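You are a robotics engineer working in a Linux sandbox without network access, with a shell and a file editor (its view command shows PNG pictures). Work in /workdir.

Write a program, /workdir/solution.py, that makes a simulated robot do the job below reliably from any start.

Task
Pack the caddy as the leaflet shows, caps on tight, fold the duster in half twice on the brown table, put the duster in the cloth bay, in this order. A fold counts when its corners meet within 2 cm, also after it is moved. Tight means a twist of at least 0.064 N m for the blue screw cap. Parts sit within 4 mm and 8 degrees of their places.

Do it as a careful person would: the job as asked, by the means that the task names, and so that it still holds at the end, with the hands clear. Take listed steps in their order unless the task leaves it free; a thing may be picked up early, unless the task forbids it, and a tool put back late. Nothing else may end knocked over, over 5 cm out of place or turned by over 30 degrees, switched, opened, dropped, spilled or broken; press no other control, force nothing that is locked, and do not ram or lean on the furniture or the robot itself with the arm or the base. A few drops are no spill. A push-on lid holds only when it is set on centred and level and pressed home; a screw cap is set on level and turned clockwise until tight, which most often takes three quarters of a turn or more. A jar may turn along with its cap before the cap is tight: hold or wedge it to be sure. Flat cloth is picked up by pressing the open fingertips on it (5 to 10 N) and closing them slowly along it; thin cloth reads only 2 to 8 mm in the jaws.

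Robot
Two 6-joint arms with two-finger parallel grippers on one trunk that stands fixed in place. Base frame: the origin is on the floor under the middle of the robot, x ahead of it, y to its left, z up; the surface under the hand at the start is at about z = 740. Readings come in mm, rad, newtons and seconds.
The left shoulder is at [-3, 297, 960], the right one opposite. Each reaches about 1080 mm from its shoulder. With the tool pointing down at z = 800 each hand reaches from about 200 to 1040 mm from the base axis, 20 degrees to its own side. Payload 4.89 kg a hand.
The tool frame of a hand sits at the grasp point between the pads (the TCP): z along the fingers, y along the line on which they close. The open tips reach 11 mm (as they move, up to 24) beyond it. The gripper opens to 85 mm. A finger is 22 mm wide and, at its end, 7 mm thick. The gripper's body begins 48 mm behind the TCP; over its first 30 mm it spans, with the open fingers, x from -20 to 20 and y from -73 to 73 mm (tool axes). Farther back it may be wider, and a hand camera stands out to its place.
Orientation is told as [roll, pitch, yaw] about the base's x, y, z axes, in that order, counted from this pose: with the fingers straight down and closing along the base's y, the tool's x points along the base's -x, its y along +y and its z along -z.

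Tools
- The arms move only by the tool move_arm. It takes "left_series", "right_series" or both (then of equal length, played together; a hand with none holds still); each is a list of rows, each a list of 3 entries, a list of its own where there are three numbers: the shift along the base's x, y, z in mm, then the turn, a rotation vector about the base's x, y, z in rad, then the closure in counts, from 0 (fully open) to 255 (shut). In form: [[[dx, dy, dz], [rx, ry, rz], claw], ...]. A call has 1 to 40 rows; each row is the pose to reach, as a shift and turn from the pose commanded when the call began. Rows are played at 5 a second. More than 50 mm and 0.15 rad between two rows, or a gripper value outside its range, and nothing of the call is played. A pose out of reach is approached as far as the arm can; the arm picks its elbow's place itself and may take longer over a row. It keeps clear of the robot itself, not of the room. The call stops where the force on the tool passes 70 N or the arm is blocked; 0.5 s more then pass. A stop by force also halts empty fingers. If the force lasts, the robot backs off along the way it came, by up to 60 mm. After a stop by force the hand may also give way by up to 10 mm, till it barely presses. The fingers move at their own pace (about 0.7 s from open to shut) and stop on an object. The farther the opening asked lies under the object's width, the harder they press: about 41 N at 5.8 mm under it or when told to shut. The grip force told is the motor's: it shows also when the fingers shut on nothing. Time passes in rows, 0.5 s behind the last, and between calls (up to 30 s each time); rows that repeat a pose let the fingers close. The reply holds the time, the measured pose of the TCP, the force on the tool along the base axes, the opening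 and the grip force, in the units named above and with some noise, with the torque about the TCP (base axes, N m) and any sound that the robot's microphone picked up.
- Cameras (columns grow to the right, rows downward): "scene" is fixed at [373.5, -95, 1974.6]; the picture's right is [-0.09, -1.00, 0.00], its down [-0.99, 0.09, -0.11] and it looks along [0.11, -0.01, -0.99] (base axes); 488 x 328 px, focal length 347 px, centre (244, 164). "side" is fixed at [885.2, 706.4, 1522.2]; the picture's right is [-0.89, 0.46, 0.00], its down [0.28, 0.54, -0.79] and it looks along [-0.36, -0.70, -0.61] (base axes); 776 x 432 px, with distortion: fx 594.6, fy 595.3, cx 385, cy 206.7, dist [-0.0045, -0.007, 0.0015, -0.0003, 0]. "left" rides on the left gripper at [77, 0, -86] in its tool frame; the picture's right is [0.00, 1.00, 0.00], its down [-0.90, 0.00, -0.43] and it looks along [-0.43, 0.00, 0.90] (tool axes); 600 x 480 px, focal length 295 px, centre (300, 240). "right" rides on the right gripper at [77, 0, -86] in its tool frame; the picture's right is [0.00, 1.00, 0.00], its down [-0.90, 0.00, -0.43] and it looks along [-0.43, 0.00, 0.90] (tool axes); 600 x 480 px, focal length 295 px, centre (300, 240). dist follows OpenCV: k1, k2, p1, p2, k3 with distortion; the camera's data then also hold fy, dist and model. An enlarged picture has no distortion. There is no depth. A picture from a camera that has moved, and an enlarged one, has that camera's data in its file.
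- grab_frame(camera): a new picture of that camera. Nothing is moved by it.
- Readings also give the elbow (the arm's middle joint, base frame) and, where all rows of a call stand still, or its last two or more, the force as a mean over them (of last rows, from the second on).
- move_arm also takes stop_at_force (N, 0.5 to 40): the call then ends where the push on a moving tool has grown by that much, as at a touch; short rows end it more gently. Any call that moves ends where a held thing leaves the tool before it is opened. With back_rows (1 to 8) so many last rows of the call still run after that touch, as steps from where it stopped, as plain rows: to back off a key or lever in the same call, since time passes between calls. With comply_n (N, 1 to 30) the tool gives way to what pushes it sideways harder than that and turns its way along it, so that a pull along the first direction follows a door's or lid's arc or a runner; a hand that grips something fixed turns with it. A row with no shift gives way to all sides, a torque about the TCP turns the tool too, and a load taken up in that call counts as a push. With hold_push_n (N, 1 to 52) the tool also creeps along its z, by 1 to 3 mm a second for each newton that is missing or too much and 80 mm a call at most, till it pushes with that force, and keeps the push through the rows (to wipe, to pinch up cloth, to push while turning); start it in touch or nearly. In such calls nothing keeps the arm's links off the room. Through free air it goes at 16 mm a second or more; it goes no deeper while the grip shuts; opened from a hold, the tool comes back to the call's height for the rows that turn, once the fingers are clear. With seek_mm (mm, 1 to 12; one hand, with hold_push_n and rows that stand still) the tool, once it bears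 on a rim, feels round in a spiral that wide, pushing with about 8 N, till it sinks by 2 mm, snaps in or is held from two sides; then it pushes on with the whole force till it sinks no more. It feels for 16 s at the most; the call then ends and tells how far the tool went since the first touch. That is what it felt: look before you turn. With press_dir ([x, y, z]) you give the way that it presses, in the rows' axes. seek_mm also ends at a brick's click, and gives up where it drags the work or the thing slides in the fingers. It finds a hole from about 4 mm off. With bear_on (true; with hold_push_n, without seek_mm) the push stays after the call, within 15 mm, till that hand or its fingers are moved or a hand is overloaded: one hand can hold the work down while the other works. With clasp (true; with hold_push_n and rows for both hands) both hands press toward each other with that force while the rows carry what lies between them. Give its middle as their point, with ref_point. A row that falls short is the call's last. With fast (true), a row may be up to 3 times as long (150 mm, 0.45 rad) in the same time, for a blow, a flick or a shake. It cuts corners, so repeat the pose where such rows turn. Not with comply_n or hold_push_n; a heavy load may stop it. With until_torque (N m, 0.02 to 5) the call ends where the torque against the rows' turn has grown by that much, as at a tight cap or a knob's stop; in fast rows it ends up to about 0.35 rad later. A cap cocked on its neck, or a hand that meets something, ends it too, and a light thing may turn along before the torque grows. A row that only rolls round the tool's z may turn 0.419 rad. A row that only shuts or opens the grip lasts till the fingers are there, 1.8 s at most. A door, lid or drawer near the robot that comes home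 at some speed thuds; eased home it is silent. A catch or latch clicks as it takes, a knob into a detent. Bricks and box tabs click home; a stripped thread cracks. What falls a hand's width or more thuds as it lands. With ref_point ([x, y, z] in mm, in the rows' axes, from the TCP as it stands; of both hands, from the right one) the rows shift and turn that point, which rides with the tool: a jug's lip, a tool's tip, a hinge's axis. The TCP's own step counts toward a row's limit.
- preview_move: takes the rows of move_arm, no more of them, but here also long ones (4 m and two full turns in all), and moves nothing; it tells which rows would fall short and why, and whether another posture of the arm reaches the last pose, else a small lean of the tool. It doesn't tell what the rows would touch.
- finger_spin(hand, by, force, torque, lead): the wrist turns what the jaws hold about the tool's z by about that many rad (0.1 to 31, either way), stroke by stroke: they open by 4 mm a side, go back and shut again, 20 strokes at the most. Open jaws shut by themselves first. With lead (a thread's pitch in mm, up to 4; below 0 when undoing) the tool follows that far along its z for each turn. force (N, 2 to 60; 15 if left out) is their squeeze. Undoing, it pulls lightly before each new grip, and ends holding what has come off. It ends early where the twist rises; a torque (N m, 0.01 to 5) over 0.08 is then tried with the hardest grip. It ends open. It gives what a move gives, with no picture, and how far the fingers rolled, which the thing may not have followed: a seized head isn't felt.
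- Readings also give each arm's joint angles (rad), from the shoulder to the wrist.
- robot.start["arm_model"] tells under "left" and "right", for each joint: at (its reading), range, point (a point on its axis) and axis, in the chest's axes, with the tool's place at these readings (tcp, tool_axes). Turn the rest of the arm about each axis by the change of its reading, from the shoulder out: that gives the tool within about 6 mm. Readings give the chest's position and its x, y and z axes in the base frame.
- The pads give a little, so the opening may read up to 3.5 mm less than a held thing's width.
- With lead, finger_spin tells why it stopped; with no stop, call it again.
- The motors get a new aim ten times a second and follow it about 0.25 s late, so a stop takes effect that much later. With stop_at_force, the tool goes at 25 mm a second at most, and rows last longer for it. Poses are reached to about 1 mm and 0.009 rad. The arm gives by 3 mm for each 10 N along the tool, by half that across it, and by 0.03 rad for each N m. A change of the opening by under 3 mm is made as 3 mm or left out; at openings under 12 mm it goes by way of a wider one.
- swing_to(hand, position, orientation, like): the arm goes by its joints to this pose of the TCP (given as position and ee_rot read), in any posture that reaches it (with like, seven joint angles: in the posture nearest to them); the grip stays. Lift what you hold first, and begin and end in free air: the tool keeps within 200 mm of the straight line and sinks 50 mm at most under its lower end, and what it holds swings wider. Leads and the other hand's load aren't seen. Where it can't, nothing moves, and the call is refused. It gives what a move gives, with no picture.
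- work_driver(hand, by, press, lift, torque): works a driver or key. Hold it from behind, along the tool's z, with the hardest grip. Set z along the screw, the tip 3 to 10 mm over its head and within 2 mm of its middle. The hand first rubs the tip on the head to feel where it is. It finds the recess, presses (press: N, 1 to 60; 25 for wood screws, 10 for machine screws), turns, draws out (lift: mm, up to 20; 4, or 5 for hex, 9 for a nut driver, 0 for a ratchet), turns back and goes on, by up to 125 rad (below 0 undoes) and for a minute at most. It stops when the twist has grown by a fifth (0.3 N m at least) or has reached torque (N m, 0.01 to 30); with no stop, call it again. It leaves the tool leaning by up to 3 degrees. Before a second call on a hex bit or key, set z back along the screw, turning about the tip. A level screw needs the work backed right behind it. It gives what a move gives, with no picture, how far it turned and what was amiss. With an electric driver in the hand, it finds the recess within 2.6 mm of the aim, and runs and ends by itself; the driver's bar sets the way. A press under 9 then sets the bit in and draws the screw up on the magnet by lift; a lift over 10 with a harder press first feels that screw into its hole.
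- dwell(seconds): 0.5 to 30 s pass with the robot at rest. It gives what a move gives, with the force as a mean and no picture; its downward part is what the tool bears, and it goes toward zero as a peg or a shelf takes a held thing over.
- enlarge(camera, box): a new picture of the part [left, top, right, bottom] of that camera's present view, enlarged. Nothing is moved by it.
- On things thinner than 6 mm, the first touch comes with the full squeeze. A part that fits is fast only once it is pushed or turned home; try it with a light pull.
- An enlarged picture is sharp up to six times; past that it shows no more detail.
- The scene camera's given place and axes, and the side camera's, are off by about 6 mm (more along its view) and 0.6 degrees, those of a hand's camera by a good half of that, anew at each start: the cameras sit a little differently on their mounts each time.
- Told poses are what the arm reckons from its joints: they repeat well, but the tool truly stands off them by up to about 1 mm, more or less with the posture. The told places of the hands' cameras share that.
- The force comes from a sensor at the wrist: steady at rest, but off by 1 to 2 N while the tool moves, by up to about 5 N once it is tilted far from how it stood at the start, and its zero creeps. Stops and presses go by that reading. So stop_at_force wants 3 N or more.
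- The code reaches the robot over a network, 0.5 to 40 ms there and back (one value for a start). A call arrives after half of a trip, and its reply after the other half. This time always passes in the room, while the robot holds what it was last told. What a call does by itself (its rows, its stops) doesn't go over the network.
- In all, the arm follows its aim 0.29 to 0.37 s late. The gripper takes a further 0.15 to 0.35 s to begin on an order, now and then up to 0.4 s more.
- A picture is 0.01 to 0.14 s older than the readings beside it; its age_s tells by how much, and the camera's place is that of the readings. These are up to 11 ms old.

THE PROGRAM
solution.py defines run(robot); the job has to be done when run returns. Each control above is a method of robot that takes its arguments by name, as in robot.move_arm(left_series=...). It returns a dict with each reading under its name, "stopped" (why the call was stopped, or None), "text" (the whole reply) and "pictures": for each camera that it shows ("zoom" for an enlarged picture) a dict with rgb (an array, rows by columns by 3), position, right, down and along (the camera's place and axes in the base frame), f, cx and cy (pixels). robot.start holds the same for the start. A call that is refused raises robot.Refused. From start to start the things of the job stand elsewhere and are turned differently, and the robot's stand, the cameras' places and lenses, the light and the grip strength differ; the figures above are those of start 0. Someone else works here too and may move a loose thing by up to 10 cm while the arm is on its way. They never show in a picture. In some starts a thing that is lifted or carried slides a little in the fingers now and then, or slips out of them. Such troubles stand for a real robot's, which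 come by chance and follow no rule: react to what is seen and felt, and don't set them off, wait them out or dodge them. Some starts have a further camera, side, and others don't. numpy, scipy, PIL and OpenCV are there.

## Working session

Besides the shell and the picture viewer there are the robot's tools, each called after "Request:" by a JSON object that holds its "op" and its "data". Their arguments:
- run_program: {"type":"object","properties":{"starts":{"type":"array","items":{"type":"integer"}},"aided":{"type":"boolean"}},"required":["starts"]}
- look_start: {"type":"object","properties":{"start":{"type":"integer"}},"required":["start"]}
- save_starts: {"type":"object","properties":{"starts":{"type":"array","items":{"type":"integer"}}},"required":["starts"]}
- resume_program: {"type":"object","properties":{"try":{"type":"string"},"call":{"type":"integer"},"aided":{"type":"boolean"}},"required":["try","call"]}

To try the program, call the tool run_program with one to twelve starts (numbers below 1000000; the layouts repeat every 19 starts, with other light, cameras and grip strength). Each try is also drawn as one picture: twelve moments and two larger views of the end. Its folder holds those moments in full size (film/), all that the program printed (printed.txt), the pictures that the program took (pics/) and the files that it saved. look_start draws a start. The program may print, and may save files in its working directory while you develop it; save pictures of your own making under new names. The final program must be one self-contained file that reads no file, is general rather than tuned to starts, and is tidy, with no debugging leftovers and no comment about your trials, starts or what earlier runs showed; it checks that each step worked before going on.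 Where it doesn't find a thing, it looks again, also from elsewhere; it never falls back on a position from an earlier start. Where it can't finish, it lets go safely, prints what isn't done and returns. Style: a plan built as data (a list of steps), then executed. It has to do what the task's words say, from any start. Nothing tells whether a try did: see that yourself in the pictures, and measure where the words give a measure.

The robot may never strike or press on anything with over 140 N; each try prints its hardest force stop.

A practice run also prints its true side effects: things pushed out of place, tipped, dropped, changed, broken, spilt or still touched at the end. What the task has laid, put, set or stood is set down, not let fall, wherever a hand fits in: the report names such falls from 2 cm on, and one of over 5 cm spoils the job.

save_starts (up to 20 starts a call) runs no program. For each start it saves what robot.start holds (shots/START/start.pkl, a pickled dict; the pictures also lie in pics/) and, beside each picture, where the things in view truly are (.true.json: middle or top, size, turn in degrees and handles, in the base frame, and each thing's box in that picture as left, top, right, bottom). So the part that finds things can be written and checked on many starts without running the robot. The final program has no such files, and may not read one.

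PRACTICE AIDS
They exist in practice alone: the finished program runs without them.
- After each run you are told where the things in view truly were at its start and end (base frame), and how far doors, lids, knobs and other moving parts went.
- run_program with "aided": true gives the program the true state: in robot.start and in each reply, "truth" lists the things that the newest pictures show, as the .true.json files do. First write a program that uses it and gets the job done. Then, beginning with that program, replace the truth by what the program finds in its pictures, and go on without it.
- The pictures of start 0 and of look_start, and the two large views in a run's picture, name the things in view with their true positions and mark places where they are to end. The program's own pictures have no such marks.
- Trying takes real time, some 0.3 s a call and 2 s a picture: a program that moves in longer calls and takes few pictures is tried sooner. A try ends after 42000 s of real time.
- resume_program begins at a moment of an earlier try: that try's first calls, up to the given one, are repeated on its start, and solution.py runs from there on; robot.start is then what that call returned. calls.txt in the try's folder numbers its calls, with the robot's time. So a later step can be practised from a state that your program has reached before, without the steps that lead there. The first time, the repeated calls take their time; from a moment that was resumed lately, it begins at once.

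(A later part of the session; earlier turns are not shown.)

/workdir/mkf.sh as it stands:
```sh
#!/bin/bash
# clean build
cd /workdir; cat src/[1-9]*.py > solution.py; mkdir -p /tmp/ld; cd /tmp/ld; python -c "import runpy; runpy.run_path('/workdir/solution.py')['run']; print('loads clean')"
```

Request:
{"op": "run_program", "data": {"starts": [135,121,122,130,128,133,125,126,136,116,124,115], "aided": true}}

```text
start 135: the program ran to its end; ended at 819 s after 354 calls; force stops 0; side effects: none; picture: runs/074_start135/film.png
truly, at the start (base frame, mm): dropper bottle middle [447.0, -169.0, 785.0], turned -148.0 degrees; red spray can middle [425.0, -260.0, 793.0], turned -79.0 degrees; dust blower middle [445.0, -377.0, 796.0], turned -66.0 degrees; polish jar middle [442.0, -506.0, 764.0], turned -73.0 degrees; swab tube middle [500.0, -574.0, 778.0], turned 102.0 degrees; soft dusting brush middle [337.0, -445.0, 759.0], turned 5.0 degrees; stiff flux brush middle [373.0, -442.0, 759.0], turned 5.0 degrees; blue screw cap middle [382.0, -158.0, 750.0], turned 176.0 degrees; red snap cap middle [341.0, -270.0, 755.0], turned -101.0 degrees; green push cap middle [371.0, -337.0, 748.0], turned -84.0 degrees; duster middle [538.0, 67.0, 741.0], its own corners [[350.0, 212.0, 742.0], [394.0, -109.0, 741.0], [715.0, -72.0, 741.0], [671.0, 249.0, 741.0]], 100% lying open; brown table top [644.0, -170.0, 740.0], turned -90.0 degrees; cloth bay top [609.0, -283.0, 746.0], turned -90.0 degrees; teal caddy middle [609.0, -360.0, 766.0], turned -90.0 degrees; brush rest middle [355.0, -428.0, 749.0], turned -85.0 degrees
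truly, at the end (base frame, mm): dropper bottle middle [542.0, -427.0, 791.0], turned -155.0 degrees; red spray can middle [541.0, -500.0, 799.0], turned -78.0 degrees; dust blower middle [609.0, -428.0, 802.0], turned -66.0 degrees; polish jar middle [610.0, -501.0, 770.0], turned -74.0 degrees; swab tube middle [677.0, -500.0, 784.0], turned 102.0 degrees; soft dusting brush middle [680.0, -409.0, 816.0], turned -61.0 degrees; stiff flux brush middle [679.0, -452.0, 816.0], turned -5.0 degrees; blue screw cap middle [542.0, -427.0, 831.0], turned 170.0 degrees; red snap cap middle [541.0, -500.0, 844.0], turned -101.0 degrees; green push cap middle [677.0, -500.0, 820.0], turned -85.0 degrees; duster middle [613.0, -278.0, 751.0], its own corners [[701.0, -346.0, 749.0], [691.0, -341.0, 747.0], [699.0, -344.0, 748.0], [688.0, -346.0, 751.0]], 26% lying open; brown table top [644.0, -170.0, 740.0], turned -90.0 degrees; cloth bay top [609.0, -283.0, 746.0], turned -90.0 degrees; cleaning kit leaflet middle [859.0, -245.0, 873.0], turned -87.0 degrees; teal caddy middle [609.0, -360.0, 766.0], turned -90.0 degrees; label middle [552.0, 375.0, 815.0], turned -90.0 degrees
truly, parts that move: mailer right inner wall turns from 90 (shut) to 0 (open) degrees: 0 at the start, 0 to 0 on the way, 0 at the end; mailer right wall top turns from 90 (shut) to 0 (open) degrees: 0 at the start, 0 to 0 on the way, 0 at the end; mailer right outer wall turns from 90 (shut) to 0 (open) degrees: -0 at the start, -0 to -0 on the way, -0 at the end

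start 121: the program ran to its end; ended at 855 s after 369 calls; force stops 0; side effects: none; picture: runs/074_start121/film.png
truly, at the start (base frame, mm): dropper bottle middle [461.0, -157.0, 785.0], turned -103.0 degrees; red spray can middle [311.0, -93.0, 793.0], turned 116.0 degrees; dust blower middle [427.0, -336.0, 796.0], turned -159.0 degrees; polish jar middle [452.0, -419.0, 764.0], turned -75.0 degrees; swab tube middle [486.0, -579.0, 778.0], turned 178.0 degrees; soft dusting brush middle [340.0, -473.0, 759.0], turned -8.0 degrees; stiff flux brush middle [376.0, -478.0, 759.0], turned -8.0 degrees; blue screw cap middle [468.0, -216.0, 750.0], turned -124.0 degrees; red snap cap middle [345.0, -271.0, 755.0], turned 174.0 degrees; green push cap middle [337.0, -332.0, 748.0], turned 151.0 degrees; duster middle [533.0, 80.0, 741.0], its own corners [[368.0, 249.0, 742.0], [367.0, -74.0, 741.0], [690.0, -82.0, 741.0], [691.0, 241.0, 741.0]], 100% lying open; brown table top [644.0, -170.0, 740.0], turned -90.0 degrees; cloth bay top [609.0, -283.0, 746.0], turned -90.0 degrees; brush rest middle [361.0, -461.0, 749.0], turned -98.0 degrees; label middle [552.0, 375.0, 815.0], turned -90.0 degrees; teal caddy middle [609.0, -360.0, 766.0], turned -90.0 degrees
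truly, at the end (base frame, mm): dropper bottle middle [541.0, -427.0, 791.0], turned -149.0 degrees; red spray can middle [541.0, -501.0, 799.0], turned 116.0 degrees; dust blower middle [609.0, -428.0, 802.0], turned -160.0 degrees; polish jar middle [608.0, -500.0, 770.0], turned -75.0 degrees; swab tube middle [677.0, -501.0, 784.0], turned 179.0 degrees; soft dusting brush middle [679.0, -409.0, 816.0], turned -56.0 degrees; stiff flux brush middle [680.0, -452.0, 816.0], turned -6.0 degrees; blue screw cap middle [541.0, -427.0, 831.0], turned -170.0 degrees; red snap cap middle [541.0, -501.0, 844.0], turned 173.0 degrees; green push cap middle [677.0, -501.0, 820.0], turned 153.0 degrees; duster middle [613.0, -280.0, 751.0], its own corners [[697.0, -349.0, 747.0], [688.0, -350.0, 747.0], [690.0, -353.0, 749.0], [683.0, -353.0, 751.0]], 26% lying open; brown table top [644.0, -170.0, 740.0], turned -90.0 degrees; cloth bay top [609.0, -283.0, 746.0], turned -90.0 degrees; cleaning kit leaflet middle [830.0, -310.0, 873.0], turned -89.0 degrees; teal caddy middle [609.0, -360.0, 766.0], turned -90.0 degrees; label middle [552.0, 375.0, 815.0], turned -90.0 degrees
truly, parts that move: mailer right inner wall turns from 90 (shut) to 0 (open) degrees: 0 at the start, 0 to 0 on the way, 0 at the end; mailer right wall top turns from 90 (shut) to 0 (open) degrees: 0 at the start, 0 to 0 on the way, 0 at the end; mailer right outer wall turns from 90 (shut) to 0 (open) degrees: -0 at the start, -0 to -0 on the way, -0 at the end

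start 122: the program ran to its end; ended at 830 s after 357 calls; force stops 0; side effects: none; picture: runs/074_start122/film.png
truly, at the start (base frame, mm): dropper bottle middle [544.0, -241.0, 785.0], turned -72.0 degrees; red spray can middle [598.0, -317.0, 793.0], turned -85.0 degrees; dust blower middle [602.0, -410.0, 796.0], turned -79.0 degrees; polish jar middle [599.0, -491.0, 764.0], turned -86.0 degrees; swab tube middle [632.0, -625.0, 778.0], turned -82.0 degrees; soft dusting brush middle [499.0, -513.0, 759.0], turned -7.0 degrees; stiff flux brush middle [535.0, -517.0, 759.0], turned -7.0 degrees; blue screw cap middle [460.0, -410.0, 750.0], turned 179.0 degrees; red snap cap middle [518.0, -316.0, 755.0], turned -173.0 degrees; green push cap middle [515.0, -403.0, 748.0], turned -163.0 degrees; duster middle [718.0, -24.0, 741.0], its own corners [[538.0, 130.0, 742.0], [565.0, -192.0, 741.0], [887.0, -172.0, 741.0], [861.0, 150.0, 741.0]], 100% lying open; brown table top [794.0, -220.0, 740.0], turned -90.0 degrees; cloth bay top [759.0, -333.0, 746.0], turned -90.0 degrees; brush rest middle [519.0, -500.0, 749.0], turned -97.0 degrees; teal caddy middle [759.0, -410.0, 766.0], turned -90.0 degrees; label middle [702.0, 325.0, 815.0], turned -90.0 degrees
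truly, at the end (base frame, mm): dropper bottle middle [691.0, -479.0, 791.0], turned -100.0 degrees; red spray can middle [691.0, -550.0, 799.0], turned -85.0 degrees; dust blower middle [759.0, -478.0, 802.0], turned -69.0 degrees; polish jar middle [759.0, -550.0, 770.0], turned -77.0 degrees; swab tube middle [827.0, -550.0, 784.0], turned -83.0 degrees; soft dusting brush middle [829.0, -458.0, 816.0], turned -85.0 degrees; stiff flux brush middle [829.0, -503.0, 816.0], turned -8.0 degrees; blue screw cap middle [691.0, -479.0, 831.0], turned 150.0 degrees; red snap cap middle [691.0, -550.0, 844.0], turned -173.0 degrees; green push cap middle [827.0, -550.0, 820.0], turned -163.0 degrees; duster middle [756.0, -332.0, 751.0], its own corners [[838.0, -407.0, 750.0], [838.0, -400.0, 747.0], [838.0, -403.0, 749.0], [838.0, -399.0, 750.0]], 26% lying open; brown table top [794.0, -220.0, 740.0], turned -90.0 degrees; cloth bay top [759.0, -333.0, 746.0], turned -90.0 degrees; cleaning kit leaflet middle [1020.0, -330.0, 873.0], turned -93.0 degrees; teal caddy middle [759.0, -410.0, 766.0], turned -90.0 degrees; mailer right outer wall middle [606.0, 530.0, 741.0], turned to -0.0 degrees (shut 90.0, open 0.0)
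truly, parts that move: mailer right outer wall turns from 90 (shut) to 0 (open) degrees: -0 at the start, -0 to -0 on the way, -0 at the end; mailer right wall top turns from 90 (shut) to 0 (open) degrees: 0 at the start, 0 to 0 on the way, 0 at the end; mailer right inner wall turns from 90 (shut) to 0 (open) degrees: 0 at the start, 0 to 0 on the way, 0 at the end; mailer right front ear turns from 90 (shut) to 0 (open) degrees: -0 at the start, -0 to -0 on the way, -0 at the end; mailer front wall turns from 90 (shut) to 0 (open) degrees: 0 at the start, 0 to 0 on the way, 0 at the end

start 130: the program ran to its end; ended at 849 s after 371 calls; force stops 0; side effects: none; picture: runs/074_start130/film.png
truly, at the start (base frame, mm): dropper bottle middle [422.0, -198.0, 785.0], turned 20.0 degrees; red spray can middle [451.0, -320.0, 793.0], turned 176.0 degrees; dust blower middle [451.0, -407.0, 796.0], turned -81.0 degrees; polish jar middle [456.0, -488.0, 764.0], turned -88.0 degrees; swab tube middle [440.0, -551.0, 778.0], turned -160.0 degrees; soft dusting brush middle [342.0, -503.0, 759.0], turned -3.0 degrees; stiff flux brush middle [378.0, -506.0, 759.0], turned -3.0 degrees; blue screw cap middle [355.0, -201.0, 750.0], turned -77.0 degrees; red snap cap middle [360.0, -322.0, 755.0], turned 147.0 degrees; green push cap middle [344.0, -389.0, 748.0], turned -6.0 degrees; duster middle [528.0, 26.0, 741.0], its own corners [[337.0, 167.0, 742.0], [388.0, -153.0, 741.0], [708.0, -109.0, 741.0], [658.0, 210.0, 741.0]], 100% lying open; brown table top [644.0, -220.0, 740.0], turned -90.0 degrees; cloth bay top [609.0, -333.0, 746.0], turned -90.0 degrees; brush rest middle [361.0, -490.0, 749.0], turned -93.0 degrees; teal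 caddy middle [609.0, -410.0, 766.0], turned -90.0 degrees; label middle [552.0, 325.0, 815.0], turned -90.0 degrees
truly, at the end (base frame, mm): dropper bottle middle [541.0, -479.0, 791.0], turned 4.0 degrees; red spray can middle [540.0, -551.0, 799.0], turned 176.0 degrees; dust blower middle [609.0, -478.0, 802.0], turned -61.0 degrees; polish jar middle [609.0, -550.0, 770.0], turned -88.0 degrees; swab tube middle [677.0, -549.0, 784.0], turned -161.0 degrees; soft dusting brush middle [679.0, -459.0, 816.0], turned -82.0 degrees; stiff flux brush middle [679.0, -502.0, 816.0], turned -7.0 degrees; blue screw cap middle [541.0, -479.0, 831.0], turned -96.0 degrees; red snap cap middle [540.0, -551.0, 844.0], turned 147.0 degrees; green push cap middle [677.0, -549.0, 820.0], turned -5.0 degrees; duster middle [611.0, -331.0, 751.0], its own corners [[701.0, -397.0, 749.0], [696.0, -383.0, 747.0], [700.0, -390.0, 747.0], [701.0, -397.0, 748.0]], 27% lying open; brown table top [644.0, -220.0, 740.0], turned -90.0 degrees; cloth bay top [609.0, -333.0, 746.0], turned -90.0 degrees; cleaning kit leaflet middle [850.0, -360.0, 873.0], turned -97.0 degrees; teal caddy middle [609.0, -410.0, 766.0], turned -90.0 degrees; mailer right outer wall middle [456.0, 530.0, 741.0], turned to -0.0 degrees (shut 90.0, open 0.0)
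truly, parts that move: mailer right outer wall turns from 90 (shut) to 0 (open) degrees: -0 at the start, -0 to -0 on the way, -0 at the end; mailer right wall top turns from 90 (shut) to 0 (open) degrees: 0 at the start, 0 to 0 on the way, 0 at the end; mailer right front ear turns from 90 (shut) to 0 (open) degrees: -0 at the start, -0 to -0 on the way, -0 at the end

start 128: the program ran to its end; ended at 894 s after 376 calls; force stops 0; side effects: none; picture: runs/074_start128/film.png
truly, at the start (base frame, mm): dropper bottle middle [550.0, -209.0, 785.0], turned -4.0 degrees; red spray can middle [476.0, -188.0, 793.0], turned 39.0 degrees; dust blower middle [545.0, -346.0, 796.0], turned -104.0 degrees; polish jar middle [540.0, -460.0, 764.0], turned -78.0 degrees; swab tube middle [531.0, -547.0, 778.0], turned 34.0 degrees; soft dusting brush middle [442.0, -460.0, 759.0], turned -1.0 degrees; stiff flux brush middle [478.0, -461.0, 759.0], turned -1.0 degrees; blue screw cap middle [432.0, -92.0, 750.0], turned 159.0 degrees; red snap cap middle [461.0, -320.0, 755.0], turned -169.0 degrees; green push cap middle [538.0, -273.0, 748.0], turned 119.0 degrees; duster middle [642.0, 82.0, 741.0], its own corners [[473.0, 247.0, 742.0], [479.0, -76.0, 741.0], [802.0, -76.0, 741.0], [796.0, 247.0, 741.0]], 100% lying open; brown table top [744.0, -170.0, 740.0], turned -90.0 degrees; cloth bay top [709.0, -283.0, 746.0], turned -90.0 degrees; brush rest middle [461.0, -446.0, 749.0], turned -91.0 degrees; teal caddy middle [709.0, -360.0, 766.0], turned -90.0 degrees
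truly, at the end (base frame, mm): dropper bottle middle [636.0, -425.0, 791.0], turned -33.0 degrees; red spray can middle [637.0, -498.0, 799.0], turned 39.0 degrees; dust blower middle [705.0, -426.0, 802.0], turned -104.0 degrees; polish jar middle [704.0, -500.0, 770.0], turned -83.0 degrees; swab tube middle [772.0, -499.0, 784.0], turned 33.0 degrees; soft dusting brush middle [775.0, -408.0, 816.0], turned -87.0 degrees; stiff flux brush middle [774.0, -452.0, 816.0], turned -8.0 degrees; blue screw cap middle [636.0, -425.0, 831.0], turned 130.0 degrees; red snap cap middle [637.0, -498.0, 844.0], turned -170.0 degrees; green push cap middle [772.0, -499.0, 820.0], turned 114.0 degrees; duster middle [701.0, -281.0, 751.0], its own corners [[787.0, -350.0, 751.0], [785.0, -342.0, 747.0], [786.0, -349.0, 748.0], [789.0, -348.0, 749.0]], 27% lying open; brown table top [744.0, -170.0, 740.0], turned -90.0 degrees; cloth bay top [707.0, -282.0, 746.0], turned -91.0 degrees; cleaning kit leaflet middle [948.0, -380.0, 873.0], turned -90.0 degrees; teal caddy middle [706.0, -359.0, 766.0], turned -91.0 degrees; mailer right front ear middle [467.0, 589.0, 741.0], turned to -0.0 degrees (shut 90.0, open 0.0)
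truly, parts that move: mailer right front ear turns from 90 (shut) to 0 (open) degrees: -0 at the start, -0 to -0 on the way, -0 at the end; mailer right inner wall turns from 90 (shut) to 0 (open) degrees: 0 at the start, 0 to 0 on the way, 0 at the end; mailer right wall top turns from 90 (shut) to 0 (open) degrees: 0 at the start, 0 to 0 on the way, 0 at the end

start 133: the program ran to its end; ended at 892 s after 353 calls; force stops 0; side effects: none; picture: runs/074_start133/film.png
truly, at the start (base frame, mm): dropper bottle middle [524.0, -175.0, 785.0], turned 159.0 degrees; red spray can middle [521.0, -246.0, 793.0], turned -53.0 degrees; dust blower middle [550.0, -386.0, 796.0], turned -77.0 degrees; polish jar middle [549.0, -483.0, 764.0], turned -93.0 degrees; swab tube middle [526.0, -563.0, 778.0], turned -131.0 degrees; soft dusting brush middle [442.0, -434.0, 759.0], turned -2.0 degrees; stiff flux brush middle [478.0, -435.0, 759.0], turned -2.0 degrees; blue screw cap middle [465.0, -153.0, 750.0], turned -114.0 degrees; red snap cap middle [433.0, -266.0, 755.0], turned -157.0 degrees; green push cap middle [587.0, -145.0, 748.0], turned 104.0 degrees; duster middle [630.0, 72.0, 741.0], its own corners [[440.0, 213.0, 742.0], [489.0, -107.0, 741.0], [809.0, -63.0, 741.0], [760.0, 256.0, 741.0]], 100% lying open; brown table top [744.0, -170.0, 740.0], turned -90.0 degrees; cloth bay top [709.0, -283.0, 746.0], turned -90.0 degrees; brush rest middle [461.0, -420.0, 749.0], turned -92.0 degrees; teal caddy middle [709.0, -360.0, 766.0], turned -90.0 degrees; label middle [652.0, 375.0, 815.0], turned -90.0 degrees
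truly, at the end (base frame, mm): dropper bottle middle [641.0, -429.0, 791.0], turned 155.0 degrees; red spray can middle [640.0, -500.0, 799.0], turned -53.0 degrees; dust blower middle [709.0, -429.0, 802.0], turned -77.0 degrees; polish jar middle [709.0, -500.0, 770.0], turned -92.0 degrees; swab tube middle [776.0, -501.0, 784.0], turned -131.0 degrees; soft dusting brush middle [779.0, -409.0, 816.0], turned -58.0 degrees; stiff flux brush middle [779.0, -453.0, 816.0], turned -8.0 degrees; blue screw cap middle [641.0, -429.0, 831.0], turned -125.0 degrees; red snap cap middle [640.0, -500.0, 844.0], turned -158.0 degrees; green push cap middle [776.0, -501.0, 820.0], turned 105.0 degrees; duster middle [702.0, -280.0, 751.0], its own corners [[787.0, -351.0, 750.0], [785.0, -349.0, 747.0], [787.0, -351.0, 748.0], [787.0, -344.0, 750.0]], 26% lying open; brown table top [744.0, -170.0, 740.0], turned -90.0 degrees; cloth bay top [709.0, -283.0, 746.0], turned -90.0 degrees; cleaning kit leaflet middle [967.0, -317.0, 873.0], turned -92.0 degrees; teal caddy middle [709.0, -360.0, 766.0], turned -90.0 degrees; mailer right front ear middle [467.0, 589.0, 741.0], turned to -0.0 degrees (shut 90.0, open 0.0)
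truly, parts that move: mailer right front ear turns from 90 (shut) to 0 (open) degrees: -0 at the start, -0 to -0 on the way, -0 at the end; mailer right inner wall turns from 90 (shut) to 0 (open) degrees: 0 at the start, 0 to 0 on the way, 0 at the end

start 125: the program ran to its end; ended at 1004 s after 419 calls; force stops 0; side effects: none; picture: runs/074_start125/film.png
truly, at the start (base frame, mm): dropper bottle middle [607.0, -140.0, 786.0], turned -97.0 degrees; red spray can middle [601.0, -273.0, 793.0], turned -72.0 degrees; dust blower middle [600.0, -360.0, 796.0], turned -121.0 degrees; polish jar middle [591.0, -500.0, 764.0], turned -82.0 degrees; swab tube middle [503.0, -554.0, 778.0], turned 36.0 degrees; soft dusting brush middle [483.0, -430.0, 759.0], turned 7.0 degrees; stiff flux brush middle [518.0, -426.0, 759.0], turned 7.0 degrees; blue screw cap middle [482.0, -205.0, 750.0], turned -178.0 degrees; red snap cap middle [519.0, -278.0, 755.0], turned -76.0 degrees; green push cap middle [706.0, -575.0, 748.0], turned 83.0 degrees; duster middle [686.0, 29.0, 741.0], its own corners [[517.0, 193.0, 741.0], [527.0, -129.0, 741.0], [847.0, -128.0, 741.0], [838.0, 195.0, 741.0]], 100% lying open; brown table top [794.0, -170.0, 740.0], turned -90.0 degrees; cloth bay top [759.0, -283.0, 746.0], turned -90.0 degrees; brush rest middle [499.0, -413.0, 749.0], turned -83.0 degrees; label middle [702.0, 375.0, 815.0], turned -90.0 degrees
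truly, at the end (base frame, mm): dropper bottle middle [688.0, -433.0, 791.0], turned -136.0 degrees; red spray can middle [689.0, -507.0, 799.0], turned -70.0 degrees; dust blower middle [756.0, -433.0, 802.0], turned -110.0 degrees; polish jar middle [758.0, -505.0, 770.0], turned -81.0 degrees; swab tube middle [825.0, -503.0, 784.0], turned 36.0 degrees; soft dusting brush middle [825.0, -412.0, 816.0], turned -42.0 degrees; stiff flux brush middle [826.0, -455.0, 816.0], turned -7.0 degrees; blue screw cap middle [688.0, -433.0, 831.0], turned 140.0 degrees; red snap cap middle [689.0, -507.0, 844.0], turned -75.0 degrees; green push cap middle [825.0, -503.0, 820.0], turned 76.0 degrees; duster middle [751.0, -288.0, 751.0], its own corners [[838.0, -357.0, 750.0], [834.0, -352.0, 747.0], [836.0, -358.0, 749.0], [839.0, -352.0, 749.0]], 26% lying open; brown table top [794.0, -170.0, 740.0], turned -90.0 degrees; cloth bay top [754.0, -288.0, 746.0], turned -89.0 degrees; cleaning kit leaflet middle [984.0, -318.0, 873.0], turned -92.0 degrees; teal caddy middle [755.0, -365.0, 766.0], turned -89.0 degrees; mailer right front ear middle [517.0, 589.0, 741.0], turned to -0.0 degrees (shut 90.0, open 0.0)
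truly, parts that move: mailer right front ear turns from 90 (shut) to 0 (open) degrees: -0 at the start, -0 to -0 on the way, -0 at the end; mailer right inner wall turns from 90 (shut) to 0 (open) degrees: 0 at the start, 0 to 0 on the way, 0 at the end
Could not stand the dropper bottle in its pocket: the dropper bottle does not sit right.

start 126: the program ran to its end; ended at 913 s after 386 calls; force stops 0; side effects: none; picture: runs/074_start126/film.png
truly, at the start (base frame, mm): dropper bottle middle [580.0, -298.0, 785.0], turned -116.0 degrees; red spray can middle [547.0, -406.0, 793.0], turned -128.0 degrees; dust blower middle [590.0, -515.0, 796.0], turned -100.0 degrees; polish jar middle [600.0, -629.0, 764.0], turned 131.0 degrees; swab tube middle [560.0, -739.0, 778.0], turned 141.0 degrees; soft dusting brush middle [481.0, -615.0, 759.0], turned 6.0 degrees; stiff flux brush middle [517.0, -612.0, 759.0], turned 6.0 degrees; blue screw cap middle [519.0, -305.0, 750.0], turned -83.0 degrees; red snap cap middle [492.0, -727.0, 755.0], turned -5.0 degrees; green push cap middle [498.0, -472.0, 748.0], turned -100.0 degrees; duster middle [683.0, -79.0, 741.0], its own corners [[513.0, 85.0, 742.0], [521.0, -238.0, 741.0], [844.0, -237.0, 741.0], [837.0, 86.0, 741.0]], 100% lying open; brown table top [794.0, -320.0, 740.0], turned -90.0 degrees; cloth bay top [759.0, -433.0, 746.0], turned -90.0 degrees; brush rest middle [498.0, -599.0, 749.0], turned -84.0 degrees; label middle [702.0, 225.0, 815.0], turned -90.0 degrees; wire reel middle [554.0, 245.0, 750.0], turned -90.0 degrees
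truly, at the end (base frame, mm): dropper bottle middle [690.0, -578.0, 791.0], turned -125.0 degrees; red spray can middle [691.0, -650.0, 799.0], turned -128.0 degrees; dust blower middle [758.0, -579.0, 802.0], turned -96.0 degrees; polish jar middle [758.0, -649.0, 770.0], turned 129.0 degrees; swab tube middle [827.0, -650.0, 784.0], turned 141.0 degrees; soft dusting brush middle [829.0, -558.0, 816.0], turned -93.0 degrees; stiff flux brush middle [829.0, -602.0, 816.0], turned -17.0 degrees; blue screw cap middle [690.0, -578.0, 831.0], turned -94.0 degrees; red snap cap middle [691.0, -650.0, 844.0], turned -5.0 degrees; green push cap middle [827.0, -650.0, 820.0], turned -102.0 degrees; duster middle [757.0, -430.0, 751.0], its own corners [[838.0, -502.0, 751.0], [838.0, -501.0, 747.0], [840.0, -505.0, 748.0], [839.0, -500.0, 750.0]], 27% lying open; brown table top [794.0, -320.0, 740.0], turned -90.0 degrees; cloth bay top [759.0, -433.0, 746.0], turned -90.0 degrees; cleaning kit leaflet middle [982.0, -462.0, 873.0], turned -88.0 degrees; teal caddy middle [759.0, -510.0, 766.0], turned -90.0 degrees; mailer front wall middle [516.0, 560.0, 741.0], turned to 0.0 degrees (shut 90.0, open 0.0)
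truly, parts that move: mailer front wall turns from 90 (shut) to 0 (open) degrees: 0 at the start, 0 to 0 on the way, 0 at the end; mailer right front ear turns from 90 (shut) to 0 (open) degrees: -0 at the start, -0 to -0 on the way, -0 at the end; mailer left front ear turns from 90 (shut) to 0 (open) degrees: -0 at the start, -0 to -0 on the way, -0 at the end
Could not stand the blue brush in the left socket: the blue brush slipped out of the jaws.

start 136: the program ran to its end; ended at 891 s after 372 calls; force stops 0; side effects: none; picture: runs/074_start136/film.png
truly, at the start (base frame, mm): dropper bottle middle [614.0, -259.0, 785.0], turned -92.0 degrees; red spray can middle [586.0, -332.0, 793.0], turned -90.0 degrees; dust blower middle [604.0, -444.0, 796.0], turned -102.0 degrees; polish jar middle [602.0, -536.0, 764.0], turned -87.0 degrees; swab tube middle [499.0, -617.0, 778.0], turned -28.0 degrees; soft dusting brush middle [486.0, -509.0, 759.0], turned 0.0 degrees; stiff flux brush middle [522.0, -509.0, 759.0], turned 0.0 degrees; blue screw cap middle [699.0, -194.0, 750.0], turned -167.0 degrees; red snap cap middle [510.0, -319.0, 755.0], turned 51.0 degrees; green push cap middle [527.0, -398.0, 748.0], turned 42.0 degrees; duster middle [707.0, -5.0, 741.0], its own corners [[530.0, 153.0, 742.0], [550.0, -170.0, 741.0], [873.0, -156.0, 741.0], [853.0, 166.0, 741.0]], 100% lying open; brown table top [794.0, -220.0, 740.0], turned -90.0 degrees; cloth bay top [759.0, -333.0, 746.0], turned -90.0 degrees; brush rest middle [505.0, -494.0, 749.0], turned -90.0 degrees; teal caddy middle [759.0, -410.0, 766.0], turned -90.0 degrees; label middle [702.0, 325.0, 815.0], turned -90.0 degrees
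truly, at the end (base frame, mm): dropper bottle middle [692.0, -477.0, 791.0], turned -99.0 degrees; red spray can middle [692.0, -550.0, 799.0], turned -89.0 degrees; dust blower middle [759.0, -479.0, 802.0], turned -102.0 degrees; polish jar middle [760.0, -551.0, 770.0], turned -87.0 degrees; swab tube middle [827.0, -550.0, 784.0], turned -27.0 degrees; soft dusting brush middle [829.0, -458.0, 816.0], turned -26.0 degrees; stiff flux brush middle [829.0, -502.0, 816.0], turned -2.0 degrees; blue screw cap middle [692.0, -477.0, 831.0], turned -176.0 degrees; red snap cap middle [692.0, -550.0, 844.0], turned 52.0 degrees; green push cap middle [827.0, -550.0, 820.0], turned 42.0 degrees; duster middle [758.0, -331.0, 751.0], its own corners [[838.0, -407.0, 751.0], [839.0, -397.0, 747.0], [842.0, -403.0, 748.0], [840.0, -403.0, 750.0]], 27% lying open; brown table top [794.0, -220.0, 740.0], turned -90.0 degrees; cloth bay top [759.0, -333.0, 746.0], turned -90.0 degrees; cleaning kit leaflet middle [999.0, -317.0, 873.0], turned -90.0 degrees; teal caddy middle [759.0, -410.0, 766.0], turned -90.0 degrees; mailer right front ear middle [517.0, 539.0, 741.0], turned to -0.0 degrees (shut 90.0, open 0.0)
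truly, parts that move: mailer right front ear turns from 90 (shut) to 0 (open) degrees: -0 at the start, -0 to -0 on the way, -0 at the end; mailer right outer wall turns from 90 (shut) to 0 (open) degrees: -0 at the start, -0 to -0 on the way, -0 at the end; mailer right inner wall turns from 90 (shut) to 0 (open) degrees: 0 at the start, 0 to 0 on the way, 0 at the end; mailer front wall turns from 90 (shut) to 0 (open) degrees: 0 at the start, 0 to 0 on the way, 0 at the end
Could not stand the blue brush in the left socket: the blue brush slipped out of the jaws.

start 116: the program ran to its end; ended at 920 s after 393 calls; force stops 0; side effects: none; picture: runs/074_start116/film.png
truly, at the start (base frame, mm): dropper bottle middle [447.0, -169.0, 785.0], turned -148.0 degrees; red spray can middle [425.0, -260.0, 793.0], turned -79.0 degrees; dust blower middle [445.0, -377.0, 796.0], turned -66.0 degrees; polish jar middle [442.0, -506.0, 764.0], turned -73.0 degrees; swab tube middle [500.0, -575.0, 778.0], turned 102.0 degrees; soft dusting brush middle [337.0, -445.0, 759.0], turned 5.0 degrees; stiff flux brush middle [373.0, -442.0, 759.0], turned 5.0 degrees; blue screw cap middle [382.0, -158.0, 750.0], turned 176.0 degrees; red snap cap middle [341.0, -270.0, 755.0], turned -101.0 degrees; green push cap middle [370.0, -337.0, 748.0], turned -84.0 degrees; duster middle [538.0, 67.0, 741.0], its own corners [[350.0, 211.0, 742.0], [394.0, -109.0, 741.0], [715.0, -72.0, 741.0], [671.0, 248.0, 741.0]], 100% lying open; brown table top [644.0, -170.0, 740.0], turned -90.0 degrees; cloth bay top [609.0, -283.0, 746.0], turned -90.0 degrees; brush rest middle [355.0, -428.0, 749.0], turned -85.0 degrees; teal caddy middle [609.0,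 -360.0, 766.0], turned -90.0 degrees; cleaning kit leaflet middle [859.0, -245.0, 873.0], turned -87.0 degrees
truly, at the end (base frame, mm): dropper bottle middle [541.0, -427.0, 791.0], turned -149.0 degrees; red spray can middle [542.0, -499.0, 799.0], turned -80.0 degrees; dust blower middle [609.0, -428.0, 802.0], turned -65.0 degrees; polish jar middle [609.0, -500.0, 770.0], turned -74.0 degrees; swab tube middle [678.0, -500.0, 784.0], turned 98.0 degrees; soft dusting brush middle [679.0, -408.0, 816.0], turned -116.0 degrees; stiff flux brush middle [680.0, -453.0, 816.0], turned -5.0 degrees; blue screw cap middle [541.0, -427.0, 831.0], turned 174.0 degrees; red snap cap middle [542.0, -499.0, 844.0], turned -101.0 degrees; green push cap middle [678.0, -500.0, 820.0], turned -85.0 degrees; duster middle [605.0, -275.0, 750.0], its own corners [[688.0, -351.0, 749.0], [677.0, -345.0, 747.0], [689.0, -342.0, 747.0], [689.0, -353.0, 747.0]], 27% lying open; brown table top [644.0, -170.0, 740.0], turned -90.0 degrees; cloth bay top [609.0, -283.0, 746.0], turned -90.0 degrees; cleaning kit leaflet middle [859.0, -245.0, 873.0], turned -87.0 degrees; teal caddy middle [609.0, -360.0, 766.0], turned -90.0 degrees; label middle [552.0, 375.0, 815.0], turned -90.0 degrees
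truly, parts that move: mailer right inner wall turns from 90 (shut) to 0 (open) degrees: 0 at the start, 0 to 0 on the way, 0 at the end; mailer right wall top turns from 90 (shut) to 0 (open) degrees: 0 at the start, 0 to 0 on the way, 0 at the end
Could not stand the blue brush in the left socket: the blue brush slipped out of the jaws.
Could not stand the blue brush in the left socket: the blue brush slipped out of the jaws.

start 124: the program ran to its end; ended at 864 s after 360 calls; force stops 0; side effects: none; picture: runs/074_start124/film.png
truly, at the start (base frame, mm): dropper bottle middle [426.0, -310.0, 785.0], turned -79.0 degrees; red spray can middle [434.0, -378.0, 793.0], turned -79.0 degrees; dust blower middle [431.0, -478.0, 796.0], turned -79.0 degrees; polish jar middle [352.0, -247.0, 764.0], turned 94.0 degrees; swab tube middle [491.0, -689.0, 778.0], turned -55.0 degrees; soft dusting brush middle [352.0, -608.0, 759.0], turned -13.0 degrees; stiff flux brush middle [387.0, -616.0, 759.0], turned -13.0 degrees; blue screw cap middle [494.0, -236.0, 750.0], turned 42.0 degrees; red snap cap middle [349.0, -320.0, 755.0], turned -10.0 degrees; green push cap middle [335.0, -394.0, 748.0], turned -100.0 degrees; duster middle [554.0, -30.0, 741.0], its own corners [[378.0, 128.0, 742.0], [397.0, -195.0, 741.0], [720.0, -182.0, 741.0], [700.0, 141.0, 741.0]], 100% lying open; brown table top [644.0, -270.0, 740.0], turned -90.0 degrees; cloth bay top [609.0, -383.0, 746.0], turned -90.0 degrees; brush rest middle [374.0, -597.0, 749.0], turned -103.0 degrees; teal caddy middle [609.0, -460.0, 766.0], turned -90.0 degrees; label middle [552.0, 275.0, 815.0], turned -90.0 degrees
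truly, at the end (base frame, mm): dropper bottle middle [541.0, -527.0, 791.0], turned -85.0 degrees; red spray can middle [541.0, -601.0, 799.0], turned -79.0 degrees; dust blower middle [609.0, -528.0, 802.0], turned -79.0 degrees; polish jar middle [609.0, -599.0, 770.0], turned 93.0 degrees; swab tube middle [677.0, -600.0, 784.0], turned -54.0 degrees; soft dusting brush middle [680.0, -509.0, 816.0], turned -53.0 degrees; stiff flux brush middle [680.0, -552.0, 816.0], turned -46.0 degrees; blue screw cap middle [541.0, -527.0, 831.0], turned 41.0 degrees; red snap cap middle [541.0, -601.0, 844.0], turned -9.0 degrees; green push cap middle [677.0, -600.0, 820.0], turned -100.0 degrees; duster middle [613.0, -381.0, 751.0], its own corners [[690.0, -457.0, 749.0], [688.0, -450.0, 747.0], [691.0, -454.0, 748.0], [676.0, -456.0, 751.0]], 26% lying open; brown table top [644.0, -270.0, 740.0], turned -90.0 degrees; cloth bay top [609.0, -383.0, 746.0], turned -90.0 degrees; cleaning kit leaflet middle [841.0, -428.0, 873.0], turned -88.0 degrees; teal caddy middle [609.0, -460.0, 766.0], turned -90.0 degrees; mailer right outer wall middle [456.0, 480.0, 741.0], turned to -0.0 degrees (shut 90.0, open 0.0)
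truly, parts that move: mailer right outer wall turns from 90 (shut) to 0 (open) degrees: -0 at the start, -0 to -0 on the way, -0 at the end; mailer right front ear turns from 90 (shut) to 0 (open) degrees: -0 at the start, -0 to -0 on the way, -0 at the end; mailer right wall top turns from 90 (shut) to 0 (open) degrees: 0 at the start, 0 to 0 on the way, 0 at the end

start 115: the program ran to its end; ended at 892 s after 390 calls; force stops 0; side effects: none; picture: runs/074_start115/film.png
truly, at the start (base frame, mm): dropper bottle middle [515.0, -220.0, 785.0], turned 104.0 degrees; red spray can middle [499.0, -285.0, 793.0], turned -97.0 degrees; dust blower middle [504.0, -374.0, 796.0], turned -99.0 degrees; polish jar middle [503.0, -467.0, 764.0], turned -89.0 degrees; swab tube middle [515.0, -548.0, 778.0], turned -178.0 degrees; soft dusting brush middle [380.0, -454.0, 759.0], turned 5.0 degrees; stiff flux brush middle [416.0, -451.0, 759.0], turned 5.0 degrees; blue screw cap middle [461.0, -177.0, 750.0], turned -1.0 degrees; red snap cap middle [403.0, -265.0, 755.0], turned -92.0 degrees; green push cap middle [402.0, -334.0, 748.0], turned 150.0 degrees; duster middle [589.0, 70.0, 741.0], its own corners [[439.0, 253.0, 742.0], [410.0, -69.0, 741.0], [731.0, -105.0, 741.0], [760.0, 217.0, 741.0]], 100% lying open; brown table top [694.0, -170.0, 740.0], turned -90.0 degrees; cloth bay top [659.0, -283.0, 746.0], turned -90.0 degrees; brush rest middle [398.0, -438.0, 749.0], turned -85.0 degrees; teal caddy middle [659.0, -360.0, 766.0], turned -90.0 degrees
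truly, at the end (base frame, mm): dropper bottle middle [592.0, -428.0, 791.0], turned 87.0 degrees; red spray can middle [592.0, -500.0, 799.0], turned -95.0 degrees; dust blower middle [658.0, -428.0, 802.0], turned -87.0 degrees; polish jar middle [659.0, -500.0, 770.0], turned -89.0 degrees; swab tube middle [726.0, -499.0, 784.0], turned -179.0 degrees; soft dusting brush middle [730.0, -408.0, 816.0], turned -84.0 degrees; stiff flux brush middle [729.0, -452.0, 816.0], turned 25.0 degrees; blue screw cap middle [592.0, -428.0, 831.0], turned -19.0 degrees; red snap cap middle [592.0, -500.0, 844.0], turned -92.0 degrees; green push cap middle [726.0, -499.0, 820.0], turned 146.0 degrees; duster middle [658.0, -285.0, 751.0], its own corners [[742.0, -353.0, 749.0], [741.0, -344.0, 747.0], [744.0, -350.0, 749.0], [732.0, -352.0, 750.0]], 26% lying open; brown table top [694.0, -170.0, 740.0], turned -90.0 degrees; cloth bay top [659.0, -283.0, 746.0], turned -90.0 degrees; cleaning kit leaflet middle [889.0, -353.0, 873.0], turned -90.0 degrees; teal caddy middle [659.0, -360.0, 766.0], turned -90.0 degrees; mailer right front ear middle [417.0, 589.0, 741.0], turned to -0.0 degrees (shut 90.0, open 0.0)
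truly, parts that move: mailer right front ear turns from 90 (shut) to 0 (open) degrees: -0 at the start, -0 to -0 on the way, -0 at the end; mailer right inner wall turns from 90 (shut) to 0 (open) degrees: 0 at the start, 0 to 0 on the way, 0 at the end; mailer right wall top turns from 90 (shut) to 0 (open) degrees: 0 at the start, 0 to 0 on the way, 0 at the end
Could not stand the black brush in the right socket: the black brush slipped out of the jaws.
Could not stand the blue brush in the left socket: the blue brush slipped out of the jaws.
```

```bash
cd /workdir; for r in runs/074_*; do echo -n "$(basename $r) "; grep "## seen" $r/log.txt | tail -2 | sed 's/.*3d \([0-9]*\).*/\1/' | tr '\n' ' '; grep misfit $r/log.txt | tail -1 | cut -d' ' -f3-; done; for s in 126 136 116 115; do echo == $s; grep -B9 "FAILED" runs/074_start$s/log.txt | grep -E "held|left the tool|FAILED|hold |lowered" | cut -c1-250; done
```

```text
074_start115 13 12 misfit 0.00
074_start116 14 14 misfit 0.00
074_start121 10 15 misfit 0.00
074_start122 8 8 misfit 0.00
074_start124 16 15 misfit 0.00
074_start125 7 7 misfit 0.00
074_start126 5 5 misfit 0.00
074_start128 9 9 misfit 0.00
074_start130 15 15 misfit 0.00
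074_start133 7 7 misfit 0.00
074_start135 13 13 misfit 0.00
074_start136 11 11 misfit 0.00
== 126
[219 493s]    lowered: above -0.12
[229 510s]    held blue brush w 13.70 tool P([ 477.5 -600.1  778.5] ax [-0.01  0.   -1.  ]) hold P([54.59  0.   19.93] ax [-1.  0. -0.]) err [-0.07  0.6  -0.32] t90
[230 513s]     move_arm {} -> stopped in row 14 (right hand): the held thing left the tool; the commanded pose is now the measured one ['heard: thud'] [ 682.6 -471.7  839.9] F [-0.8 -0.3  0.1] Tz -0.01 w 6.80
[230 513s] FAILED the blue brush slipped out of the jaws 
== 136
[218 485s]    lowered: above 0.69
[228 502s]    held blue brush w 14.00 tool P([ 487.1 -494.8  778.5] ax [-0.01  0.   -1.  ]) hold P([55.26  0.   19.29] ax [-1.  0. -0.]) err [ 0.09 -0.5   0.32] t90
[229 504s]     move_arm {} -> stopped in row 6 (right hand): the held thing left the tool; the commanded pose is now the measured one ['heard: thud'] [ 501.5 -486.1  840.4] F [-0.3 -0.3  0.4] Tz 0.00 w 0.00
[229 504s] FAILED the blue brush slipped out of the jaws 
== 116
[230 495s]    held blue brush w 13.70 tool P([ 336.  -434.1  779.6] ax [-0.02  0.25 -0.97]) hold P([53.11  0.   35.45] ax [-0.97 -0.   -0.26]) err [-0.08  0.34 -0.13] t90
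[231 497s]     move_arm {} -> stopped in row 8 (right hand): the held thing left the tool; the commanded pose is now the measured one  [ 387.4 -404.1  841.7] F [-0.3 -0.3 -0.3] Tz 0.00 w 6.80
[231 497s] FAILED the blue brush slipped out of the jaws 
[248 535s]    held blue brush w 13.30 tool P([ 624.9 -262.   792.9] ax [-0.  0. -1.]) hold P([54.51 -0.28 17.03] ax [-1.  0.  0.]) err [-3.25 -1.77 -2.21] t87
[248 535s]    hold blue brush P([ 662.99 -223.01  775.88] ax [-0.7  -0.71 -0.  ]) err [-3.25 -1.77 -2.21] t87
[259 552s]    held blue brush w 13.70 tool P([ 605.5 -281.9  773.4] ax [ 0.49  0.51 -0.71]) hold P([47.42  0.   76.41] ax [-0.71 -0.   -0.71]) err [-0.29  0.72 -1.13] t89
[260 554s]     move_arm {} -> stopped in row 8 (right hand): the held thing left the tool; the commanded pose is now the measured one ['heard: thud'] [ 606.5 -282.9  895.7] F [-0.9  0.4 -0.3] Tz -0.07 w 6.80
[260 554s] FAILED the blue brush slipped out of the jaws 
== 115
[201 421s]    held black brush w 14.00 tool P([ 414.9 -435.9  778. ] ax [ 0.  0. -1.]) hold P([54.9   0.   19.93] ax [-1. -0. -0.]) err [-0.65  0.15 -0.71] t90
[202 422s]     move_arm {} -> stopped in row 4 (right hand): the held thing left the tool; the commanded pose is now the measured one  [ 417.5 -433.7  836.8] F [ 0.2 -0.3 -0.7] Tz -0.01 w 6.00
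[202 422s] FAILED the black brush slipped out of the jaws 
[247 518s]    held blue brush w 14.00 tool P([ 676.  -263.   791.7] ax [ 0.  0. -1.]) hold P([54.84  0.22 19.23] ax [-1. -0. -0.]) err [-0.45  0.2  -0.6 ] t90
[247 518s]    hold blue brush P([ 714.94 -224.19  772.86] ax [-0.71 -0.71 -0.01]) err [-0.45  0.2  -0.6 ] t90
[258 534s]    held blue brush w 13.70 tool P([ 655.2 -288.3  772.3] ax [ 0.5   0.51 -0.7 ]) hold P([47.27  0.   76.51] ax [-0.7  -0.   -0.71]) err [-0.42  0.31 -2.71] t89
[259 536s]     move_arm {} -> stopped in row 6 (right hand): the held thing left the tool; the commanded pose is now the measured one  [ 654.2 -288.6  893.4] F [ 1.2 -0.6 -0.2] Tz 0.16 w 6.80
[259 536s] FAILED the blue brush slipped out of the jaws 
```

```bash
cd /workdir; for s in 125 128; do echo == $s; grep -E "=====|   caddy|FAILED|lowered|seek|CAP |confirm" runs/074_start$s/log.txt | head -62 | cut -c1-170 | awk '/=====/{printf "\n%s",$0; next}{sub(/^\[[0-9]+ [0-9]+s\] +/,""); printf " | %s",substr($0,1,75)}'; echo; done
```

```text
== 125

[0 0s] ===== find the things
[24 65s] ===== make room for the hand
[37 105s] ===== stand the swab tube in its pocket | caddy [ 759.63 -360.78  739.88] | lowered: above 0.22 | confirm swab tube -> True true [826.0, -500.0, 784.0] t0 
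[51 134s] ===== stand the polish jar in its pocket | caddy [ 760.2  -360.85  739.88] | lowered: above 0.27 | confirm polish jar -> True true [759.0, -500.0, 770.0] t0 
[65 159s] ===== stand the dust blower in its pocket | caddy [ 760.05 -360.57  739.88] | lowered: above -0.06 | confirm dust blower -> True true [759.0, -428.0, 802.0] t0 
[79 186s] ===== stand the spray can in its pocket | caddy [ 759.65 -360.71  739.88] | lowered: above -0.21 | confirm spray can -> True true [692.0, -501.0, 799.0] t0 
[93 213s] ===== stand the dropper bottle in its pocket | caddy [ 759.98 -360.51  739.88] | lowered: above 15.07 | move_arm {'hold_push_n': 10, 'press_dir': [0, 0, -1], 'seek_mm': 5} ->  ['t | confirm dropper bottle -> False true [687.0, -435.0, 791.0] t0  | FAILED the dropper bottle does not sit right 
[119 279s] ===== stand the dropper bottle in its pocket | caddy [ 757.33 -365.41  739.88] | lowered: above -0.19 | confirm dropper bottle -> True true [688.0, -433.0, 791.0] t0 
[145 366s] ===== press the green cap on the swab tube | caddy [ 756.65 -364.51  739.88] | lowered: above 1.04 | confirm green cap -> True true [825.0, -503.0, 820.0] t0 
[171 409s] ===== press the red cap on the spray can | caddy [ 757.51 -364.15  739.88] | lowered: above 0.12 | confirm red cap -> True true [689.0, -507.0, 844.0] t0 
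[188 440s] ===== screw the blue cap on the dropper bottle | caddy [ 756.81 -366.61  739.88] | lowered: above 4.10 | CAP 0.08 False rel 125.00 bottle -96.00 tips 826.87 grip 26.70 | CAP 0.08 False rel 206.00 bottle -100.00 tips 824.57 grip 26.30 | CAP 0.08 False rel 290.00 bottle -106.00 tips 824.97 grip 27.20 | CAP 0.08 True rel 284.00 bottle -108.00 tips 827.32 grip 26.40 | CAP 0.19 False rel 276.00 bottle -134.00 tips 827.05 grip 27.30 | CAP 0.10 True rel 276.00 bottle -136.00 tips 827.97 grip 26.40 | confirm blue cap -> True true [688.0, -433.0, 831.0] t0 
[253 574s] ===== stand the black brush in the right socket | caddy [ 755.61 -364.09  739.88] | lowered: above -0.05 | confirm black brush -> True true [826.0, -455.0, 816.0] t0 
[282 640s] ===== stand the blue brush in the left socket | caddy [ 756.21 -364.69  739.88] | lowered: above 0.06 | confirm blue brush -> True true [825.0, -412.0, 816.0] t0 
[309 696s] ===== find the duster and the table's end
[312 702s] ===== fold the duster in half
[339 793s] ===== turn the duster lengthwise
[349 828s] ===== fold the duster in half again
[380 909s] ===== turn the duster's corners to the table's edge
[390 932s] ===== lay the duster in the cloth bay
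[409 979s] ===== pat the duster's corners flat
[417 998s] ===== see that the duster lies within the bay
== 128

[0 0s] ===== find the things
[24 66s] ===== make room for the hand
[24 66s] ===== stand the swab tube in its pocket | caddy [ 709.38 -359.04  739.85] | lowered: above 0.08 | confirm swab tube -> True true [777.0, -500.0, 784.0] t0 
[38 110s] ===== stand the polish jar in its pocket | caddy [ 709.13 -359.21  739.85] | lowered: above 14.54 | move_arm {'hold_push_n': 10, 'press_dir': [0, 0, -1], 'seek_mm': 5} ->  ['t | caddy [ 703.34 -358.11  739.85] | lowered: above 1.93 | confirm polish jar -> True true [704.0, -499.0, 770.0] t0 
[59 159s] ===== stand the dust blower in its pocket | caddy [ 704.53 -357.49  739.85] | lowered: above -0.09 | confirm dust blower -> True true [704.0, -426.0, 802.0] t0 
[73 186s] ===== stand the spray can in its pocket | caddy [ 704.12 -357.54  739.85] | lowered: above -0.21 | confirm spray can -> True true [636.0, -498.0, 799.0] t0 
[87 214s] ===== stand the dropper bottle in its pocket | caddy [ 704.79 -357.62  739.85] | lowered: above -0.02 | confirm dropper bottle -> True true [636.0, -426.0, 791.0] t0 
[101 242s] ===== press the green cap on the swab tube | caddy [ 703.61 -358.81  739.85] | lowered: above 1.25 | confirm green cap -> True true [771.0, -499.0, 820.0] t0 
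[118 272s] ===== press the red cap on the spray can | caddy [ 704.11 -357.55  739.85] | lowered: above -0.11 | confirm red cap -> True true [636.0, -498.0, 844.0] t0 
[142 317s] ===== screw the blue cap on the dropper bottle | caddy [ 704.7  -357.62  739.85] | lowered: above 3.80 | CAP 0.08 False rel 14.00 bottle -6.00 tips 827.77 grip 31.90 | CAP 0.08 False rel 97.00 bottle -9.00 tips 824.83 grip 42.80 | CAP 0.08 False rel 180.00 bottle -15.00 tips 825.53 grip 42.30 | CAP 0.08 True rel 172.00 bottle -12.00 tips 827.24 grip 42.40 | CAP 0.19 False rel 163.00 bottle -32.00 tips 826.43 grip 43.10 | CAP 0.10 True rel 163.00 bottle -33.00 tips 827.33 grip 43.10 | confirm blue cap -> True true [636.0, -425.0, 831.0] t0 
[207 455s] ===== stand the black brush in the right socket | caddy [ 703.41 -358.87  739.85] | lowered: above 6.88 | confirm black brush -> True true [774.0, -452.0, 816.0] t0 
[238 523s] ===== stand the blue brush in the left socket | caddy [ 705.07 -357.16  739.85] | lowered: above 8.71 | confirm blue brush -> True true [775.0, -408.0, 816.0] t0 
[267 582s] ===== find the duster and the table's end
[270 589s] ===== fold the duster in half
[296 681s] ===== turn the duster lengthwise
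[307 718s] ===== fold the duster in half again
[338 800s] ===== turn the duster's corners to the table's edge
[347 823s] ===== lay the duster in the cloth bay
[366 869s] ===== pat the duster's corners flat
[374 889s] ===== see that the duster lies within the bay
```

```bash
cd /workdir && ./mkf.sh && python tools/unused.py; wc solution.py; python -m py_compile solution.py && echo ok; cp solution.py dev/clean_075.py; grep -n "truth\|open(\|imwrite\|\.save(" solution.py
```

```text
loads clean
local search {'row'}
attrs never read set()
longest line 136 lines 2168
[]
  2168  14222 115445 solution.py
ok
```

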